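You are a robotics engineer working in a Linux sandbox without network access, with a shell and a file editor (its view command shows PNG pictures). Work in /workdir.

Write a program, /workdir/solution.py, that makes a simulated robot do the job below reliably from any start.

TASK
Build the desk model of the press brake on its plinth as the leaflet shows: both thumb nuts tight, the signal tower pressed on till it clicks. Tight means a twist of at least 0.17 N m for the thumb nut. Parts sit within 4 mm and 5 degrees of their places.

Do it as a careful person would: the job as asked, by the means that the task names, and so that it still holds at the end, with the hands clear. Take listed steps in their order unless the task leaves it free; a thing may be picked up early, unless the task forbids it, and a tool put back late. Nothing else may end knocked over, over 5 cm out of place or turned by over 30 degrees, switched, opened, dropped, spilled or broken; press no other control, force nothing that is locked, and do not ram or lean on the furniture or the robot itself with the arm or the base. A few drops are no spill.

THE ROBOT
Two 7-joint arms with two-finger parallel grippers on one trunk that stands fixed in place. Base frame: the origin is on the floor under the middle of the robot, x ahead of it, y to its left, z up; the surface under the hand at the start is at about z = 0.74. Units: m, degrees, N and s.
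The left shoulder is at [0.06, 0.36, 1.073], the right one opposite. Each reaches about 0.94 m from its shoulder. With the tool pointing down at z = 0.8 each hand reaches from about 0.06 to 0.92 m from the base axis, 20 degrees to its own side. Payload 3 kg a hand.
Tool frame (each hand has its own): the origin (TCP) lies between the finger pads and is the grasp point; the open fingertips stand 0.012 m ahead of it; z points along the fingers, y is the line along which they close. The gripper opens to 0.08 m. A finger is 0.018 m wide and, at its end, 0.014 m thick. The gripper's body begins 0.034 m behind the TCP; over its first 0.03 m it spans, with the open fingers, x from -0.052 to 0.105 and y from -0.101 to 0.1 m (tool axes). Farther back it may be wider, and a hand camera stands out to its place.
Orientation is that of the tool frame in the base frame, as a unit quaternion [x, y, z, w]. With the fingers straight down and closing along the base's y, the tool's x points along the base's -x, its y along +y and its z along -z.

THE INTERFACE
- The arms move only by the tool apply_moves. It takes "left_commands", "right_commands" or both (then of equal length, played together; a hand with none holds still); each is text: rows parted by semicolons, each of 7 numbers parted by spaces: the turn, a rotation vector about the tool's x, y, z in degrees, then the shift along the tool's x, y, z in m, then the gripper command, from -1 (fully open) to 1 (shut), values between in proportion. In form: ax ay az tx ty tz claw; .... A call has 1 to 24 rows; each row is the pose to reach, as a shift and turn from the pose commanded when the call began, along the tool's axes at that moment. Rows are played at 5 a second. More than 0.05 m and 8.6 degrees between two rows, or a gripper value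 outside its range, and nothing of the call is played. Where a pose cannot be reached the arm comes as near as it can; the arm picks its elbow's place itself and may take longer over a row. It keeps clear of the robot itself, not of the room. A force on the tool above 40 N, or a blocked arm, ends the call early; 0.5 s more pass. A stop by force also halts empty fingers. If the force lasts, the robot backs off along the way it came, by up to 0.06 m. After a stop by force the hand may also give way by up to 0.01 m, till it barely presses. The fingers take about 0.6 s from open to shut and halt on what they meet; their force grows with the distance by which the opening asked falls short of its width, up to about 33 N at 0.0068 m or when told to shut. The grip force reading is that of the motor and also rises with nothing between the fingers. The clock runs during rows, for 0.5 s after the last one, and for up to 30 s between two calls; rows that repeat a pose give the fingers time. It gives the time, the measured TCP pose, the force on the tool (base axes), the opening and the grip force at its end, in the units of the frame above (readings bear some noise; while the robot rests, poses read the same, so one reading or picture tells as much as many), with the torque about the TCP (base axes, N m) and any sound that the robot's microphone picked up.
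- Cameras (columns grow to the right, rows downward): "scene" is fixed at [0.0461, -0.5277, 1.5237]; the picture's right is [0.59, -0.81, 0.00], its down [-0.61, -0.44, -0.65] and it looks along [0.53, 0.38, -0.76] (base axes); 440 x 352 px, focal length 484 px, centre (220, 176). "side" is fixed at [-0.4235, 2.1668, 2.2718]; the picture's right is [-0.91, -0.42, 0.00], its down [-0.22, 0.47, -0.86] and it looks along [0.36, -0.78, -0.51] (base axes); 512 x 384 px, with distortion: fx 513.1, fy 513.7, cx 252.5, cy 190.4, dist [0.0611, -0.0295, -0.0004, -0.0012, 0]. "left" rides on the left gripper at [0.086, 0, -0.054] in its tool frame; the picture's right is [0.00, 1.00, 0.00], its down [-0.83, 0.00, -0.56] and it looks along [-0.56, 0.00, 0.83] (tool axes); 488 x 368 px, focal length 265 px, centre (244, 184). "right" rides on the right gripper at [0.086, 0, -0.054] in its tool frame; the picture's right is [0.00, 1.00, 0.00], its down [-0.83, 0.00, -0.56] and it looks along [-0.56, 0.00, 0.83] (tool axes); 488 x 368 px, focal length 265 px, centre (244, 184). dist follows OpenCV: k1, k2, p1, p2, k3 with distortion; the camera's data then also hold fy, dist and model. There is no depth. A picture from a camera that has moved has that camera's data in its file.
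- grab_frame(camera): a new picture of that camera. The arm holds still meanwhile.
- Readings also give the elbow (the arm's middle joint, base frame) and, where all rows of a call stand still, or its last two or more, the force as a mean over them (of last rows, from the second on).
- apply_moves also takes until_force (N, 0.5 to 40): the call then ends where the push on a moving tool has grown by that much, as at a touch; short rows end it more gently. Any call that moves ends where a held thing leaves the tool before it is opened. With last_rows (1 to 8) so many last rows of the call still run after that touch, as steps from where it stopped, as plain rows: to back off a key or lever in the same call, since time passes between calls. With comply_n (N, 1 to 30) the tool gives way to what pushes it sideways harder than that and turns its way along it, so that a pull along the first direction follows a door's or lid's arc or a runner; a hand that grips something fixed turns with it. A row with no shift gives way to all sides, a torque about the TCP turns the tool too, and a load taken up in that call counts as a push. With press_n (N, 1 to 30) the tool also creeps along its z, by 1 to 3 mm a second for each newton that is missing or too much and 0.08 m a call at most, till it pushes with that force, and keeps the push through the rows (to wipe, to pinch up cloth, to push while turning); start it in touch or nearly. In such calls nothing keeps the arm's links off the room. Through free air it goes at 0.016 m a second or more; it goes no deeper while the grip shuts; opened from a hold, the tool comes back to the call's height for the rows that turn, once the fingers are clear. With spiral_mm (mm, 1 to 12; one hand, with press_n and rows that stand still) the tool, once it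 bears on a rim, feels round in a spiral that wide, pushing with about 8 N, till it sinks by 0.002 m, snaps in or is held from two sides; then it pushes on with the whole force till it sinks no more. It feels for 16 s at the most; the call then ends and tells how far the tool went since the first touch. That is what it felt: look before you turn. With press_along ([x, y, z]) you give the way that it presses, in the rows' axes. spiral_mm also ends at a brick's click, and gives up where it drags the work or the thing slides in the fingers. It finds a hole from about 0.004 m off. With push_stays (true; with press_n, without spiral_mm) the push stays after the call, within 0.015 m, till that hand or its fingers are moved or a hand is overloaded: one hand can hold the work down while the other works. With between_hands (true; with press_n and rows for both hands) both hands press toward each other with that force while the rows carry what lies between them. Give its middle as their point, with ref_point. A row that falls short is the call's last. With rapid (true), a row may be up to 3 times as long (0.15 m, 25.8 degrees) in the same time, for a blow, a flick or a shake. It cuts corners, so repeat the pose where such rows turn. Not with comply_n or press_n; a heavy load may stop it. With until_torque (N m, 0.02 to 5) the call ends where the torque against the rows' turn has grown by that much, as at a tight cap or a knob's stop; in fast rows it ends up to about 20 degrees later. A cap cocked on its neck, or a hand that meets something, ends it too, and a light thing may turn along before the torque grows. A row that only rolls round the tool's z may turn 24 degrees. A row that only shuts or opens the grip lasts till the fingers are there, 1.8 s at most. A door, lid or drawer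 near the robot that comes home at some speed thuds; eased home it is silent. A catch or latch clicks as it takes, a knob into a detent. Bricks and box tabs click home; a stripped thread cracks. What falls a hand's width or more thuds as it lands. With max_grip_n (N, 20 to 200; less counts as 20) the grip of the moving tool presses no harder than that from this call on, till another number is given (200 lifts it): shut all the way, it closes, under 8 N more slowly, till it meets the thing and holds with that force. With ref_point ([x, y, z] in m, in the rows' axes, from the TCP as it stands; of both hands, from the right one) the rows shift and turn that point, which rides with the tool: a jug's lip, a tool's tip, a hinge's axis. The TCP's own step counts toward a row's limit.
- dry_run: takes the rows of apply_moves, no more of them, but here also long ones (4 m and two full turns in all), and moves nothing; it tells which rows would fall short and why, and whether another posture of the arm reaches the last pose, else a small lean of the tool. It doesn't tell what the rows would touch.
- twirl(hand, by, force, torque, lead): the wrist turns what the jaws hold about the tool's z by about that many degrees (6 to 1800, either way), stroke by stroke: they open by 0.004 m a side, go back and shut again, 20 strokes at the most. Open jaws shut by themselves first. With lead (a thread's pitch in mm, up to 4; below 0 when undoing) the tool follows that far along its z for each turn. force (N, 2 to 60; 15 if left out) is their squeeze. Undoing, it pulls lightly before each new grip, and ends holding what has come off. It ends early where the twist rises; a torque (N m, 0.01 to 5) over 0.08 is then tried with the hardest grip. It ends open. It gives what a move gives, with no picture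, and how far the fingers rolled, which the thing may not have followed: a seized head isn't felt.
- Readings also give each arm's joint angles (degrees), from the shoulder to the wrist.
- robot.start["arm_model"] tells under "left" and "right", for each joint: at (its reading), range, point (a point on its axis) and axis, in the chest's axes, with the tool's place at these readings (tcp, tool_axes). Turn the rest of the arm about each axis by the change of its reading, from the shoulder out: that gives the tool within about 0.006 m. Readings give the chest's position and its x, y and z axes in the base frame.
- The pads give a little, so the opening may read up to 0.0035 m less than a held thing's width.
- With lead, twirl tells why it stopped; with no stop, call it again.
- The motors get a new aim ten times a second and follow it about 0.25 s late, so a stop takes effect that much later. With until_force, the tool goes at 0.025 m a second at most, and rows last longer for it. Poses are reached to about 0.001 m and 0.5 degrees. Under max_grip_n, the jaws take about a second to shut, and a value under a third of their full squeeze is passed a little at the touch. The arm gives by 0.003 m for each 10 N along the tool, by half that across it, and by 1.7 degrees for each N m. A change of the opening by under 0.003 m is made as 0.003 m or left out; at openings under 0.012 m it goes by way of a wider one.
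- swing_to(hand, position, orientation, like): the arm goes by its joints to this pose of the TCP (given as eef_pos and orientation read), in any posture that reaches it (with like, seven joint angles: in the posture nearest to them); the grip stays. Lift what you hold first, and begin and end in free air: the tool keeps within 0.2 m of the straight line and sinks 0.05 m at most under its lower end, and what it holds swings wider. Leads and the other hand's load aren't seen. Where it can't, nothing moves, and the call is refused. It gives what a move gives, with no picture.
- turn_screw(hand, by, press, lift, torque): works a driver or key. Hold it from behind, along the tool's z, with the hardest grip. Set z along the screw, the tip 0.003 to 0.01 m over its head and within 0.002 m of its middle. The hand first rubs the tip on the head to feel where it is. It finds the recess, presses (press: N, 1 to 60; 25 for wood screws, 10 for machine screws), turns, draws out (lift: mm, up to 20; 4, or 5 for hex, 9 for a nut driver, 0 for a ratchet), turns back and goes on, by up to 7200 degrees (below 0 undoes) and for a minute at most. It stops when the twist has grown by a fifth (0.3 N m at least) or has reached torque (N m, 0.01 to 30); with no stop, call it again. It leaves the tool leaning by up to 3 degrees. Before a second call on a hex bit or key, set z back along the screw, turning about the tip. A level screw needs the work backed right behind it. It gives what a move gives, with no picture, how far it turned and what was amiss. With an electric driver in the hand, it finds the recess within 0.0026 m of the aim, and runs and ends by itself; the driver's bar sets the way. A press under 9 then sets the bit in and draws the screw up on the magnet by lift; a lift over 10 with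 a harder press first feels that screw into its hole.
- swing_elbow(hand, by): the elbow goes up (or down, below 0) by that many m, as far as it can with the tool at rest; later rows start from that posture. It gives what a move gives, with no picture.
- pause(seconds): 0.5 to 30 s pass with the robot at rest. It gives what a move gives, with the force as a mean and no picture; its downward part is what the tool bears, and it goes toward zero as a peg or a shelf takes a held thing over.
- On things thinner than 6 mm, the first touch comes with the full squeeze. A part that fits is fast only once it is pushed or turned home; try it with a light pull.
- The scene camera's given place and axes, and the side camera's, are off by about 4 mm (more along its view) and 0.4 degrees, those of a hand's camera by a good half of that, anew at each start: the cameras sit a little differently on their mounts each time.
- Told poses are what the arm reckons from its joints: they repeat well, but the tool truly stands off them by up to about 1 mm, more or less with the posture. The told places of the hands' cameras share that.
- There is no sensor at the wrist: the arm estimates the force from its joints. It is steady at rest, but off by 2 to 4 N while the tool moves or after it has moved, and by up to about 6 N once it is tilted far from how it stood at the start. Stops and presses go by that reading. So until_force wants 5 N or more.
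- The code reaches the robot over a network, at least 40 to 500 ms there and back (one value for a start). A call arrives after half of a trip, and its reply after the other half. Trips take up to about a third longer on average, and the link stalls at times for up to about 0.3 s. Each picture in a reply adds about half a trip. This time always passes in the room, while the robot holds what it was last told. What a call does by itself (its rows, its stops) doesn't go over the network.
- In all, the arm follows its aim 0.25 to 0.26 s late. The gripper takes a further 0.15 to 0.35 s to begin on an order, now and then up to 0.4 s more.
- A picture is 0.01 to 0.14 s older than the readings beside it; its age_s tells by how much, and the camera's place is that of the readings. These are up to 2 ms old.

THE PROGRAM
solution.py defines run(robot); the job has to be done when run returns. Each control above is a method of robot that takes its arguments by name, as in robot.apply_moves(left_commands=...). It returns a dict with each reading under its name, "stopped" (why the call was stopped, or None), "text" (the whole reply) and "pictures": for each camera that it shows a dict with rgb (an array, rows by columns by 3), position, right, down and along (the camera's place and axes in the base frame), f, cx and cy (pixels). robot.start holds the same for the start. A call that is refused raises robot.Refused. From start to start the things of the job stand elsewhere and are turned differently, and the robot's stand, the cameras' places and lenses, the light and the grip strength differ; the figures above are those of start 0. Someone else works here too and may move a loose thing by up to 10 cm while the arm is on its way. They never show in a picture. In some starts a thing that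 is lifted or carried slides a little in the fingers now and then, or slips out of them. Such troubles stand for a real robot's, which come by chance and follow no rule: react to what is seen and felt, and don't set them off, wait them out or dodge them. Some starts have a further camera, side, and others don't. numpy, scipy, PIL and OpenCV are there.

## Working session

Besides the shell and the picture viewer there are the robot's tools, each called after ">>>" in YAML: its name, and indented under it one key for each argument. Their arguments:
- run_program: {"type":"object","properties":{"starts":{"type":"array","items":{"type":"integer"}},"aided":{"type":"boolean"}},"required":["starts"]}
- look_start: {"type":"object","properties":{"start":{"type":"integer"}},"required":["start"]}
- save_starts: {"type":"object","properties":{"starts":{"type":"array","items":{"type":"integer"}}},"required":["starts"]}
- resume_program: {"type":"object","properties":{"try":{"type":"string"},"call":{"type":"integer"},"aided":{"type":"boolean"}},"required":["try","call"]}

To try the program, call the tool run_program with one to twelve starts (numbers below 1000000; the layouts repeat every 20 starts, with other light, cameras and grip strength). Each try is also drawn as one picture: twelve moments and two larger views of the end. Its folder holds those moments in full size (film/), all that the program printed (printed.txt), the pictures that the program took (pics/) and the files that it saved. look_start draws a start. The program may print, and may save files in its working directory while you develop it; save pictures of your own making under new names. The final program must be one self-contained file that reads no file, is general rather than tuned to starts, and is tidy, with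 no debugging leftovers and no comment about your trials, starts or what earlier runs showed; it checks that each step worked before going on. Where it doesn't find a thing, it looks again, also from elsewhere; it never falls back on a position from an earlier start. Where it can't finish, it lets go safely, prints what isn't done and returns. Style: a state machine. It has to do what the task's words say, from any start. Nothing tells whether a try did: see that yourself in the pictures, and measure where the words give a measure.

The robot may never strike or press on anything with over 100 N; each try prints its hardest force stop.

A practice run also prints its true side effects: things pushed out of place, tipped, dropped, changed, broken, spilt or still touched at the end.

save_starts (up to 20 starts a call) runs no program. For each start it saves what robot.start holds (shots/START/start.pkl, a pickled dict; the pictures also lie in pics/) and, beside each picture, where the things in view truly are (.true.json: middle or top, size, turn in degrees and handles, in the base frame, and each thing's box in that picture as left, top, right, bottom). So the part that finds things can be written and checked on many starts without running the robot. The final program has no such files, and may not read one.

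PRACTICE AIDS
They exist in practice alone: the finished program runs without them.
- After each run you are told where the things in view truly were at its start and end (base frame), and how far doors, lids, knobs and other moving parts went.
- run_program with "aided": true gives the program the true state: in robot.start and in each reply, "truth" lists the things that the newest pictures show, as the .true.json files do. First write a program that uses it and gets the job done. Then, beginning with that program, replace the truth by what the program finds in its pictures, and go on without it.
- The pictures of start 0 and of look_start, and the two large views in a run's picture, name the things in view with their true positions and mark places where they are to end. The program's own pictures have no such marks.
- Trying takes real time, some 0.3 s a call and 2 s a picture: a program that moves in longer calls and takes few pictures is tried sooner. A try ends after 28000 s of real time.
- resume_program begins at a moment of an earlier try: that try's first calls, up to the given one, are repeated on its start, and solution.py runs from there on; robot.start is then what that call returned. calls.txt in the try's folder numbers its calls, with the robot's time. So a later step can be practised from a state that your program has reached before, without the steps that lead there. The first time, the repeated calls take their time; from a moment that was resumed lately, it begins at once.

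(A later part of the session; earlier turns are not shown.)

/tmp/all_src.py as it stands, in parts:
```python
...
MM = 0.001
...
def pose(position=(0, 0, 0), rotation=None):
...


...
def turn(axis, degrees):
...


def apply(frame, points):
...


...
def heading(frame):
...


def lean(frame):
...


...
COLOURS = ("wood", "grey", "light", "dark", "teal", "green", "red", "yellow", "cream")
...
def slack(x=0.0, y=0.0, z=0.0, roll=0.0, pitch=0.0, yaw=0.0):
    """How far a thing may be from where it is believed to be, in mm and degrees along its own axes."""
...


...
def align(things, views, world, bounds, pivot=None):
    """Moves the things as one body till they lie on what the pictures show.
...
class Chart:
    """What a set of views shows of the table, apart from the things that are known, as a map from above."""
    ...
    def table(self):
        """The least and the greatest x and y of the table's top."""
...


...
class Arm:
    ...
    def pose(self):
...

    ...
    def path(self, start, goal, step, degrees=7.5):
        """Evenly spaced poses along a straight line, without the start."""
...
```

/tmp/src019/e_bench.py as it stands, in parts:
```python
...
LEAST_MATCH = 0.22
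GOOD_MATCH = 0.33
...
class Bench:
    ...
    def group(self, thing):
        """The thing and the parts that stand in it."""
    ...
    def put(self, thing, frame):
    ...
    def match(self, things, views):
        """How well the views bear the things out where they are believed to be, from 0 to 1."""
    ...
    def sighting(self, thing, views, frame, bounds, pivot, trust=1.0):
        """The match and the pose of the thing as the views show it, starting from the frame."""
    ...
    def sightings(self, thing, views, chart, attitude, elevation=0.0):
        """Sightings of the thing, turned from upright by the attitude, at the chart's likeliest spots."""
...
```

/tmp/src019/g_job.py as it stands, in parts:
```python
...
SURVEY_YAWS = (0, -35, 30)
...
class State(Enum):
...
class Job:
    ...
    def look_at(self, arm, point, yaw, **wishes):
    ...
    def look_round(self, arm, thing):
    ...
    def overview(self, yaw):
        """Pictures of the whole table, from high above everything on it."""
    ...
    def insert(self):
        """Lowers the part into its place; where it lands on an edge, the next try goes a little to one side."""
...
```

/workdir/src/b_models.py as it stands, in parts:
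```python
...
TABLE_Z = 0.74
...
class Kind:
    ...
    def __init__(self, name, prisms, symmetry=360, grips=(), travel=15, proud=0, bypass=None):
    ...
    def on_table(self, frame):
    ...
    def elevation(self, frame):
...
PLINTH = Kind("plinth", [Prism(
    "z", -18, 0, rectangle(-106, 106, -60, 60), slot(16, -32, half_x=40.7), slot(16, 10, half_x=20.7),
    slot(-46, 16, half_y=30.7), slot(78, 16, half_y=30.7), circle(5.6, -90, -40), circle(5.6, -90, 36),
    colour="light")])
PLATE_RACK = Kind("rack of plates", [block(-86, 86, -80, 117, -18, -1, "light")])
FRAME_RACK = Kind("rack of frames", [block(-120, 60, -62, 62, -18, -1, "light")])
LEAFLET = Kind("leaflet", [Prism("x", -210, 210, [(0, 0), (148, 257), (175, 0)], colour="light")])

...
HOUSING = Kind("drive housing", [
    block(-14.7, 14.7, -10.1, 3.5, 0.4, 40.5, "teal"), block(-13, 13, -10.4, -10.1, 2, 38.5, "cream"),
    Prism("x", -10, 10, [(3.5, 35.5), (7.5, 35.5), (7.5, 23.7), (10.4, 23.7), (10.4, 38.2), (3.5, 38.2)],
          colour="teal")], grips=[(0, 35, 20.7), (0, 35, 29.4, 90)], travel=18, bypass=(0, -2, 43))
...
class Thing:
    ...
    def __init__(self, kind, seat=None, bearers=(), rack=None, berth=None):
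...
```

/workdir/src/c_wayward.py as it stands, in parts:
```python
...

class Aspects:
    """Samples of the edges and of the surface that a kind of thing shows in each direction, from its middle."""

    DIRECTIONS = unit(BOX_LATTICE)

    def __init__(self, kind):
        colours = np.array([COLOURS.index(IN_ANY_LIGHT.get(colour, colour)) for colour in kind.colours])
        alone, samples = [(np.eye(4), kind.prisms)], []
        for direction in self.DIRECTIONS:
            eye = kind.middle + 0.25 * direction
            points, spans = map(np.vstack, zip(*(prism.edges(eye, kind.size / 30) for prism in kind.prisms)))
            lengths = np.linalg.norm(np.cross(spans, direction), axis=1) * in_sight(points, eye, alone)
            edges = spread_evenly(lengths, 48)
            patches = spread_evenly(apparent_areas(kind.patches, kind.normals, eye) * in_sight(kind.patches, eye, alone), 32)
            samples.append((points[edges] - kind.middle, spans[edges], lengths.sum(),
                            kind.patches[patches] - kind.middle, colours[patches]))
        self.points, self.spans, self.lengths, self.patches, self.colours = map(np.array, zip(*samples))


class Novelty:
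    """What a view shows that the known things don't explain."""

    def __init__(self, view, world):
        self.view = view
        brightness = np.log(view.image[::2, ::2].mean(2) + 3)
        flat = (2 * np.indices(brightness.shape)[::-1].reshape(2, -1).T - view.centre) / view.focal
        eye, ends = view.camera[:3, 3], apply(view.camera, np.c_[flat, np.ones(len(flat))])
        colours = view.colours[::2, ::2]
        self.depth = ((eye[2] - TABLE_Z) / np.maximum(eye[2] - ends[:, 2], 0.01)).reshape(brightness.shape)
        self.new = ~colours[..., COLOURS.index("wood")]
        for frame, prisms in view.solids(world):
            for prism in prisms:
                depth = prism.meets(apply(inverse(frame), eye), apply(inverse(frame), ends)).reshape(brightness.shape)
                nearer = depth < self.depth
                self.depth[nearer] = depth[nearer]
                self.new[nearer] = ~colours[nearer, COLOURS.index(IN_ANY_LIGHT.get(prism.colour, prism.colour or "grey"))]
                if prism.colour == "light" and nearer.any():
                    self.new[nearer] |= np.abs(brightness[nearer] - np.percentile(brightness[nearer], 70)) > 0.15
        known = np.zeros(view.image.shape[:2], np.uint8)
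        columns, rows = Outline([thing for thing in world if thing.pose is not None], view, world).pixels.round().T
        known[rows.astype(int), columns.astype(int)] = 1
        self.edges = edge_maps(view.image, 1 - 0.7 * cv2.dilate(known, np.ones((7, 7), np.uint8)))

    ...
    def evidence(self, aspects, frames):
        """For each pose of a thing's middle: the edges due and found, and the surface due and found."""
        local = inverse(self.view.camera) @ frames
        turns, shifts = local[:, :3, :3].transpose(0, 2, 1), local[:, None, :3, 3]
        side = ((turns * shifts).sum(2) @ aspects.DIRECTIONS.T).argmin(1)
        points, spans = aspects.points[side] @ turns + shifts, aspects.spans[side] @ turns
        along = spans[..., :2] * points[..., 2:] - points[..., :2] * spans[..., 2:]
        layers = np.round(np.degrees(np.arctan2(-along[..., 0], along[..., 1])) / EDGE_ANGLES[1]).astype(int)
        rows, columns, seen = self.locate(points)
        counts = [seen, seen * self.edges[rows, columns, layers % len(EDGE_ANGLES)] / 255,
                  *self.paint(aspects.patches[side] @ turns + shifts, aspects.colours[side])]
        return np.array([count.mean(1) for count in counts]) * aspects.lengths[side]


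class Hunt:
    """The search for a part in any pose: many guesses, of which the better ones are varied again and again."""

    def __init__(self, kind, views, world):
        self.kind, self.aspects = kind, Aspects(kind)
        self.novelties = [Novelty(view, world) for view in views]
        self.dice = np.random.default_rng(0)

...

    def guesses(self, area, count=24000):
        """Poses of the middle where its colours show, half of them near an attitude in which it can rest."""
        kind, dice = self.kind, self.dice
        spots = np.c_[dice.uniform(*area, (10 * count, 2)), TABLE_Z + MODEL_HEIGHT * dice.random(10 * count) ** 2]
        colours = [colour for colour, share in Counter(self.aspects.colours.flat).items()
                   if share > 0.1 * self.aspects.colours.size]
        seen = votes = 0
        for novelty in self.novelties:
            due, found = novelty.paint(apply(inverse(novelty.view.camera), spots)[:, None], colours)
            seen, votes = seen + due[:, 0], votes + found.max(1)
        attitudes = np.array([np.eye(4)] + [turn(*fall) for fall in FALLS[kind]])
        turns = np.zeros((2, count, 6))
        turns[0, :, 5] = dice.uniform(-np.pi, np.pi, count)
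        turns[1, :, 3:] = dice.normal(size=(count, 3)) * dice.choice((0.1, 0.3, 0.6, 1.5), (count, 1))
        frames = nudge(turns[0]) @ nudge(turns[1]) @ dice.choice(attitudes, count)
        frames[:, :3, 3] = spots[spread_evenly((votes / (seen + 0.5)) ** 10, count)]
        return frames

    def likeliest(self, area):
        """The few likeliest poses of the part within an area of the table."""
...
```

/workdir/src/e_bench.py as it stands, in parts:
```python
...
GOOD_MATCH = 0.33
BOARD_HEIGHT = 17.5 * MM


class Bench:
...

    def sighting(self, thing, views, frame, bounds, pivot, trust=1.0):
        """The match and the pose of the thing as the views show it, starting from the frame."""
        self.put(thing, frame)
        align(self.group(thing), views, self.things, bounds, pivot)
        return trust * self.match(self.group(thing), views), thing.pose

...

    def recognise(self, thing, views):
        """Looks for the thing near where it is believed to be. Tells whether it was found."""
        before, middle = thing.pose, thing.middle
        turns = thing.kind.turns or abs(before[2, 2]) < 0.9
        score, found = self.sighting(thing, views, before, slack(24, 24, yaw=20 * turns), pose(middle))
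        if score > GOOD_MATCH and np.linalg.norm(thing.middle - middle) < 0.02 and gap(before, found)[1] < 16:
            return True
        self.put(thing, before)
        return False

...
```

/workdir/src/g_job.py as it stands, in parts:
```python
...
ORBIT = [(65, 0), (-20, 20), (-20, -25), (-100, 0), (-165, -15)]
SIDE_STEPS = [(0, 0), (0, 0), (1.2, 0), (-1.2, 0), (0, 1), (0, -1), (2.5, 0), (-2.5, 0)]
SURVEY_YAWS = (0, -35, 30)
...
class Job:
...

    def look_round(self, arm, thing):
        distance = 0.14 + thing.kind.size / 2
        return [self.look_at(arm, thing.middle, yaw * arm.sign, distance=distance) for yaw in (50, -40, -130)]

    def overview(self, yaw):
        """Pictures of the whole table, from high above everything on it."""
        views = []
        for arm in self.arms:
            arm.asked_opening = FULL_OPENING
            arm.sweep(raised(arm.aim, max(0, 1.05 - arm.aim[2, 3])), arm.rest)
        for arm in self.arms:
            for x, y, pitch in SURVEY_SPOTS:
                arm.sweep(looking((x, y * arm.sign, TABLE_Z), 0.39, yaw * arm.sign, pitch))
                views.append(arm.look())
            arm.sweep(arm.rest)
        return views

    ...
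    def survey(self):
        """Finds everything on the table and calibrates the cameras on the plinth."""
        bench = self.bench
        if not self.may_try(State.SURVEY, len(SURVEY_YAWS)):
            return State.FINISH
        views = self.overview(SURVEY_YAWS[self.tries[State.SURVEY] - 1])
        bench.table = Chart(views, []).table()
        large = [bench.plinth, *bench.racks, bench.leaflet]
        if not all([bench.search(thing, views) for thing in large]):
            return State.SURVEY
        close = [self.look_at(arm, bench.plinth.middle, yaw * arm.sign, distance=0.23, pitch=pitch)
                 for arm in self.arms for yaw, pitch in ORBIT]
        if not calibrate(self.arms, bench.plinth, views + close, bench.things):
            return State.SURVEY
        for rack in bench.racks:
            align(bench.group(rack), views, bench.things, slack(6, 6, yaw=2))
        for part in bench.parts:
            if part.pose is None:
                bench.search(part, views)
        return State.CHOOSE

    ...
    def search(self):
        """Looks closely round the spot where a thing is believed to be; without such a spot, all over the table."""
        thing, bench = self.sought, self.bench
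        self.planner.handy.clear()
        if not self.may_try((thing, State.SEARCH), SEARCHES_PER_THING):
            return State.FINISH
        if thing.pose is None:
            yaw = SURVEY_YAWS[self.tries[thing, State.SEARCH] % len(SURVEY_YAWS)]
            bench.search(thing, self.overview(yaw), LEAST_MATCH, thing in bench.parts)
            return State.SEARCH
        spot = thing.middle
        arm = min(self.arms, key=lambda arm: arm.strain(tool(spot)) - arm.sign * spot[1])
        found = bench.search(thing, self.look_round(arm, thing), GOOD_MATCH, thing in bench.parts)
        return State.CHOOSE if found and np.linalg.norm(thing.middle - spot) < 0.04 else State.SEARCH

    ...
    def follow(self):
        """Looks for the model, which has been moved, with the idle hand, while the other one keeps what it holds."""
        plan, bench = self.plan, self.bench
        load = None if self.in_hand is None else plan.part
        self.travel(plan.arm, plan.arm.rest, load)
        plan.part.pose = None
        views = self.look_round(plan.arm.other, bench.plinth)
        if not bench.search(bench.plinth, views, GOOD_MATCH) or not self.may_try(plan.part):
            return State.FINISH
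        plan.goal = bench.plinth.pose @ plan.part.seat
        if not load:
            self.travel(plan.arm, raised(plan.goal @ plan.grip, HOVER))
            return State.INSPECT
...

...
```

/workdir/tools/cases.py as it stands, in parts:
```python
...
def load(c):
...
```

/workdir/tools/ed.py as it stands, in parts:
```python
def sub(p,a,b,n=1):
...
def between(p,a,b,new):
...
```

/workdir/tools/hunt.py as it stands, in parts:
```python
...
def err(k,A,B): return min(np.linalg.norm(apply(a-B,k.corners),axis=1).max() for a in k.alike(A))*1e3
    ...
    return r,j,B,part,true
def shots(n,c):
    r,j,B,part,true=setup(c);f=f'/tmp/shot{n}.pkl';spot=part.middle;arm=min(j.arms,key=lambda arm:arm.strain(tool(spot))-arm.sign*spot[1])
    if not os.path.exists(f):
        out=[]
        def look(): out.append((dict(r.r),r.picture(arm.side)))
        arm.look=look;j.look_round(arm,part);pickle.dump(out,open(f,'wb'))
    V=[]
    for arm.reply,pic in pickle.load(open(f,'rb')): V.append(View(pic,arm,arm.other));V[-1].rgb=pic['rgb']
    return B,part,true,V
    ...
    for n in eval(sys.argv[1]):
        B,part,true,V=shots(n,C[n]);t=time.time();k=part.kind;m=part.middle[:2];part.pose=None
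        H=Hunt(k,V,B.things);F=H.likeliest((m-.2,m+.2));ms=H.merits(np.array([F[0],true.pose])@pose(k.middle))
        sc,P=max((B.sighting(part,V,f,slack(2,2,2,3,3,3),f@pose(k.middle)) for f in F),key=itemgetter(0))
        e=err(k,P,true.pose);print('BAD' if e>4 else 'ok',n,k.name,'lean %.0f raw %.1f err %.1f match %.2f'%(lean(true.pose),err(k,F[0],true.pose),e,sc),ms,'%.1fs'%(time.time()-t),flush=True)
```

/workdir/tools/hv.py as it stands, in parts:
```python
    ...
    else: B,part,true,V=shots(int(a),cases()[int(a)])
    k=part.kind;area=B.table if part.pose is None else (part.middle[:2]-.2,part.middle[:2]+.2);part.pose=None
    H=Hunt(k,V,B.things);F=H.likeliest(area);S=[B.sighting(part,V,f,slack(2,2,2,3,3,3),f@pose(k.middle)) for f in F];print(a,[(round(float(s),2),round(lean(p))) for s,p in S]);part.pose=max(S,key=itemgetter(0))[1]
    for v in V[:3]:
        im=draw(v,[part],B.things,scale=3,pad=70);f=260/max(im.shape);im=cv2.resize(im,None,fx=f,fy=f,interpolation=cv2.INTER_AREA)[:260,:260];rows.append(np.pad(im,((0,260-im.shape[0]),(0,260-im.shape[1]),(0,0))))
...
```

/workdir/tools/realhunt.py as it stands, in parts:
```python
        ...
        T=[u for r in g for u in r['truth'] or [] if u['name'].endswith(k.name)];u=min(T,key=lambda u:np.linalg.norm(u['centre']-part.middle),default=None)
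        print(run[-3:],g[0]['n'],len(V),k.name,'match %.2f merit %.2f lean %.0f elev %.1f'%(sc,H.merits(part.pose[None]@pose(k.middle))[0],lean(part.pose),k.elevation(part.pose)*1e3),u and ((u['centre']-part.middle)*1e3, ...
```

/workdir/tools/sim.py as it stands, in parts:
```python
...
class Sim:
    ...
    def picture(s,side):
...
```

View /workdir/view/v.png

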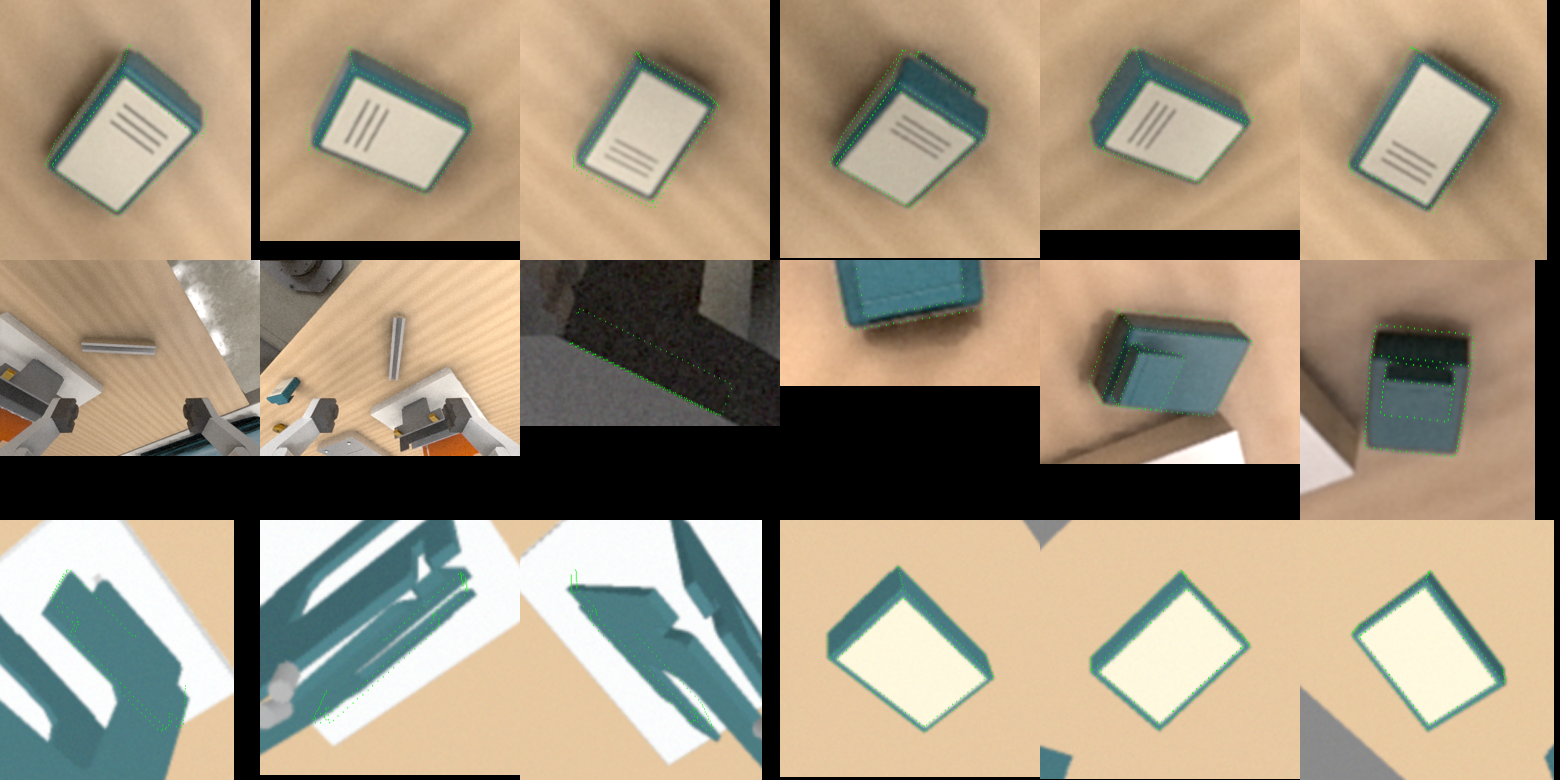

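```bash
cd /workdir && python - <<'E'
import sys;sys.path.insert(0,'tools')
from ed import *
p='src/c_wayward.py'
sub(p,'''class Aspects:''','''def floor(points, world, margin):
    """The height of the table, or of the board on it, under each point."""
    heights = np.full(points.shape[:-1], TABLE_Z)
    for thing in world:
        if thing.kind in BOARDS and thing.pose is not None:
            beyond = np.abs(apply(inverse(thing.pose), points) - thing.kind.middle) - np.ptp(thing.kind.corners, axis=0) / 2
            heights[(beyond[..., :2] < margin).all(-1)] = TABLE_Z + np.ptp(thing.kind.corners[:, 2])
    return heights


class Aspects:''')
sub(p,'''    def __init__(self, view, world):
        self.view = view
''','''    def __init__(self, view, world, table):
        self.view = view
''')
sub(p,'''        self.new = ~colours[..., COLOURS.index("wood")]
''','''        spots = (eye + (ends - eye) * self.depth.reshape(-1, 1))[:, :2].reshape(*brightness.shape, 2)
        self.new = ~colours[..., COLOURS.index("wood")] & ((spots > table[0]) & (spots < table[1])).all(2)
''')
between(p,'    def __init__(self, kind, views, world):','    def guesses','''    def __init__(self, kind, views, world, table):
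        self.kind, self.aspects, self.world = kind, Aspects(kind), world
        self.outermost = kind.corners[np.unique((Aspects.DIRECTIONS @ kind.corners.T).argmax(1))] - kind.middle
        self.novelties = [Novelty(view, world, table) for view in views]
        self.dice = np.random.default_rng(0)

    def plausibility(self, frames):
        """Falls from 1 as a pose sinks into the table or, unless it stands upright as in a slot, into a board."""
        corners = self.outermost @ frames[:, :3, :3].transpose(0, 2, 1) + frames[:, None, :3, 3]
        sunk = np.where(frames[:, 2, 2:3] > 0.96, TABLE_Z, floor(corners, self.world, -4 * MM)) - corners[..., 2]
        return 1 / (1 + np.maximum(sunk.max(1) - 1.5 * MM, 0) / 0.008)

    def merits(self, frames):
        whole, edges_due, edges, paint_due, paint = sum(view.evidence(self.aspects, frames) for view in self.novelties)
        return ((edges + 0.03 * edges_due) / np.sqrt(edges_due + 0.5 * whole) * (paint / (paint_due + 0.1 * whole)) ** 2
                * self.plausibility(frames))

''')
sub(p,'"""For each pose of a thing\'s middle: the edges due and found, and the surface due and found."""','"""For each pose of a thing\'s middle: all its edges, those due and those found, and its paint due and found."""')
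sub(p,"counts = [seen, seen *","counts = [np.ones_like(seen), seen, seen *")
sub('src/b_models.py','LEAFLET = Kind','BOARDS = (PLINTH, PLATE_RACK, FRAME_RACK)\nLEAFLET = Kind')
p='src/e_bench.py'
sub(p,'BOARD_HEIGHT = 17.5 * MM\n','')
between(p,'    def sighting(','    def recognise','''    def sighting(self, thing, views, frame, bounds, pivot):
        """The match and the pose of the thing as the views show it, starting from the frame."""
        self.put(thing, frame)
        align(self.group(thing), views, self.things, bounds, pivot)
        return self.match(self.group(thing), views), thing.pose

    def standing(self, thing, views, before):
        """Sightings of a thing that stands on the table, turned about as it was before if that is known."""
        kind, chart = thing.kind, Chart(views, self.things)
        resting = kind.on_table(pose(-kind.middle))
        self.put(thing, resting)
        yaws = range(-120, -59, 4) if kind is LEAFLET else range(0, kind.symmetry or 1, 8)
        doubt = {PLINTH: 180, HOUSING: 45}.get(kind, 360)
        if before is not None:
            yaws, doubt = heading(before) + np.arange(-64, 65, 8), 360
        length, width, _ = np.ptp(thing.cloud, axis=0) / MM
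        bounds = slack(4 + length / 9, 4 + width / 9, yaw=min(25, 1.5 / kind.size))
        for guess, yaw in itertools.product(chart.guesses(self.group(thing), yaws, self.table), range(0, 360, doubt)):
            pivot = guess @ turn("z", yaw)
            yield self.sighting(thing, views, pivot @ resting, bounds, pivot)
        if before is not None:
            yield self.sighting(thing, views, before, slack(12, 12, yaw=12), before)

    def astray(self, part, views, before):
        """Sightings of a part that may lie anyhow, near where it was before if that is known."""
        kind, hunt = part.kind, Hunt(part.kind, views, self.things, self.table)
        area = self.table if before is None else np.clip(before[:2, 3] + [[-0.2], [0.2]], *self.table)
        for frame in hunt.likeliest(area):
            middle, standing = frame @ pose(kind.middle), part.berth is None and kind.elevation(frame) < 3 * MM
            if standing and lean(frame) < 8:
                frame = kind.on_table(pose(middle[:3, 3]) @ turn("z", heading(frame)) @ pose(-kind.middle))
                yield self.sighting(part, views, frame, slack(2, 2, yaw=3), frame)
            else:
                yield self.sighting(part, views, frame, slack(1, 1, 1, 1.5, 1.5, 1.5), middle)

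    def search(self, thing, views, sightings, least=LEAST_MATCH):
        """Looks for the thing afresh and takes the best of its sightings. Tells whether it was found."""
        before = thing.pose
        self.put(thing, None)
        self.put(thing, max([(least, None), *sightings(thing, views, before)], key=itemgetter(0))[1])
        return thing.pose is not None

''')
p='src/g_job.py'
sub(p,"bench.search(thing, views) for thing in large","bench.search(thing, views, bench.standing) for thing in large")
sub(p,"bench.search(part, views)\n","bench.search(part, views, bench.standing)\n")
sub(p,"bench.search(bench.plinth, views, GOOD_MATCH)","bench.search(bench.plinth, views, bench.standing, GOOD_MATCH)")
between(p,"        if thing.pose is None:\n            yaw = SURVEY","        spot = thing.middle",'''        sightings = bench.astray if thing in bench.parts else bench.standing
        yaw = SURVEY_YAWS[self.tries[thing, State.SEARCH] % len(SURVEY_YAWS) - 1]
        if thing.pose is None:
            bench.search(thing, self.overview(yaw), sightings)
            return State.SEARCH
''')
sub(p,"self.look_round(arm, thing), GOOD_MATCH, thing in bench.parts)","self.look_round(arm, thing, yaw), sightings, GOOD_MATCH)")
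between(p,"    def look_round","    def overview",'''    def look_round(self, arm, thing, turned=0):
        distance = 0.15 + thing.kind.size / 2
        return [self.look_at(arm, thing.middle, (yaw + turned) * arm.sign, distance=distance, pitch=pitch)
                for yaw, pitch in ROUND]

''')
sub(p,"SIDE_STEPS =","ROUND = [(50, 0), (-30, 0), (-50, -25), (-130, 0)]\nSIDE_STEPS =")
between('tools/hunt.py',"        B,part,true,V=shots(n","",'''        B,part,true,V=shots(n,C[n]);t=time.time();k=part.kind
        if OV: part.pose=None
        B.search(part,V,B.astray,0);sc=B.match([part],V)
        e=err(k,part.pose,true.pose);print('BAD' if e>4 else 'ok',n,k.name,'lean %.0f err %.1f d %.0f match %.2f'%(lean(true.pose),e,1e3*np.linalg.norm(part.middle-true.middle),sc),'%.1fs'%(time.time()-t),flush=True)
''')
sub('tools/hunt.py',"def shots(","OV='ov' in sys.argv\ndef shots(");sub('tools/hunt.py',"shot{n}.pkl","shot{n}{OV}.pkl")
sub('tools/hunt.py',"""        def look(): out.append((dict(r.r),r.picture(arm.side)))
        arm.look=look;j.look_round(arm,part);""","""        for a in j.arms: a.look=lambda a=a: out.append((a.side=='right',dict(r.r),r.picture(a.side)))
        j.overview(0) if OV else j.look_round(arm,part);""")
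sub('tools/hunt.py',"for arm.reply,pic in pickle.load(open(f,'rb')): V","for i,rep,pic in pickle.load(open(f,'rb')): arm=j.arms[i];arm.reply=arm.other.reply=rep;V")
between('tools/realhunt.py',"        area=","        T=[","        B.search(part,V[:10],B.astray,0);sc=B.match([part],V)\n")
sub('tools/realhunt.py',"merit %.2f ","");sub('tools/realhunt.py',"H.merits(part.pose[None]@pose(k.middle))[0],","")
between('tools/hv.py',"    k=part.kind;area","    for v in","    B.search(part,V,B.astray,0);print(a,B.match([part],V),lean(part.pose))\n")
E
rm -f /tmp/shot*.pkl; (python tools/hunt.py "range(0,343,2)" > /tmp/h0 2>&1 &) ; timeout 560 python tools/realhunt.py 018_start 019_start143 019_start152 017_start128 017_start138 2>&1 | sed 's/array//' | cut -c1-110
```

```text
125 20 3 die match 0.63 lean 95 elev 0.1 (([-0.86,  0.44, -0.9 ]), 90) 4s
125 29 3 drive housing match 0.52 lean 93 elev -0.3 (([ -7.03, -55.04,   8.37]), 0) 4s
125 32 3 drive housing match 0.59 lean 91 elev -0.6 (([ -8.11, -56.  ,   9.76]), 0) 4s
125 41 3 drive housing match 0.45 lean 70 elev 1.0 (([36.24, 18.36,  8.47]), 0) 4s
125 44 3 drive housing match 0.40 lean 73 elev -0.5 (([36.14, 17.73, 10.43]), 0) 4s
125 53 3 thumb nut match 0.74 lean 92 elev 0.5 (([-37.53,  -5.07,  -5.45]), 0) 4s
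125 57 3 thumb nut match 0.78 lean 179 elev 1.1 (([  9.79, -12.14,  -1.03]), 0) 4s
125 66 3 signal tower match 0.67 lean 88 elev -0.3 (([  -0.06, -100.86,    7.94]), 0) 4s
125 69 3 signal tower match 0.65 lean 91 elev 0.4 (([  -0.23, -101.6 ,    7.64]), 0) 4s
139 20 3 die match 0.50 lean 0 elev 0.0 (([0.06, 0.43, 0.  ]), 0) 3s
139 24 3 drive housing match 0.69 lean 88 elev -1.2 (([-0.29,  0.49,  0.9 ]), 90) 3s
139 33 3 drive housing match 0.55 lean 90 elev -0.3 (([-1.13, -0.31, -0.4 ]), 90) 3s
139 36 3 drive housing match 0.66 lean 91 elev -0.7 (([-0.71, -0.52, -0.12]), 90) 4s
139 40 3 thumb nut match 0.65 lean 89 elev 0.2 (([-0.54,  0.48, -0.01]), 90) 4s
139 43 3 thumb nut match 0.65 lean 87 elev 0.1 (([-0.49,  0.04,  0.  ]), 90) 4s
139 47 3 thumb nut match 0.69 lean 0 elev 0.0 (([-0.73,  0.23,  0.25]), 0) 4s
139 51 3 signal tower match 0.75 lean 91 elev -0.5 None 4s
139 55 3 signal tower match 0.70 lean 90 elev -0.3 None 4s
143 60 3 ram match 0.82 lean 62 elev 14.8 (([-0.02, -0.63, -0.05]), 63) 4s
143 63 3 ram match 0.83 lean 63 elev 14.6 (([ 0.08, -0.52,  0.29]), 63) 4s
143 75 3 ram match 0.84 lean 63 elev 14.7 (([ 0.  , -0.49,  0.23]), 63) 4s
152 59 3 drive housing match 0.63 lean 0 elev 0.0 (([ 0.01,  0.01, -0.05]), 0) 4s
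152 62 3 drive housing match 0.61 lean 0 elev 0.0 (([ 0.19, -0.19, -0.05]), 0) 4s
128 31 26 bed match 0.37 lean 94 elev -2.7 (([-128.63, -375.84,   30.04]), 0) 10s
138 51 10 ram match 0.48 lean 5 elev 2.7 (([-3.98,  0.48, -0.59]), 2) 9s
138 62 10 ram match 0.50 lean 2 elev 2.6 (([-2.44,  0.97, -0.12]), 2) 10s
```

```bash
cd /workdir && wc -l src/*.py && grep -c ^ok /tmp/h0; grep -v ^ok /tmp/h0 | head -30
```

```text
  183 src/a_geom.py
  179 src/b_models.py
  338 src/c_vision.py
  141 src/c_wayward.py
  181 src/d_arm.py
  142 src/e_bench.py
  323 src/f_plan.py
  429 src/g_job.py
 1916 total
25
```

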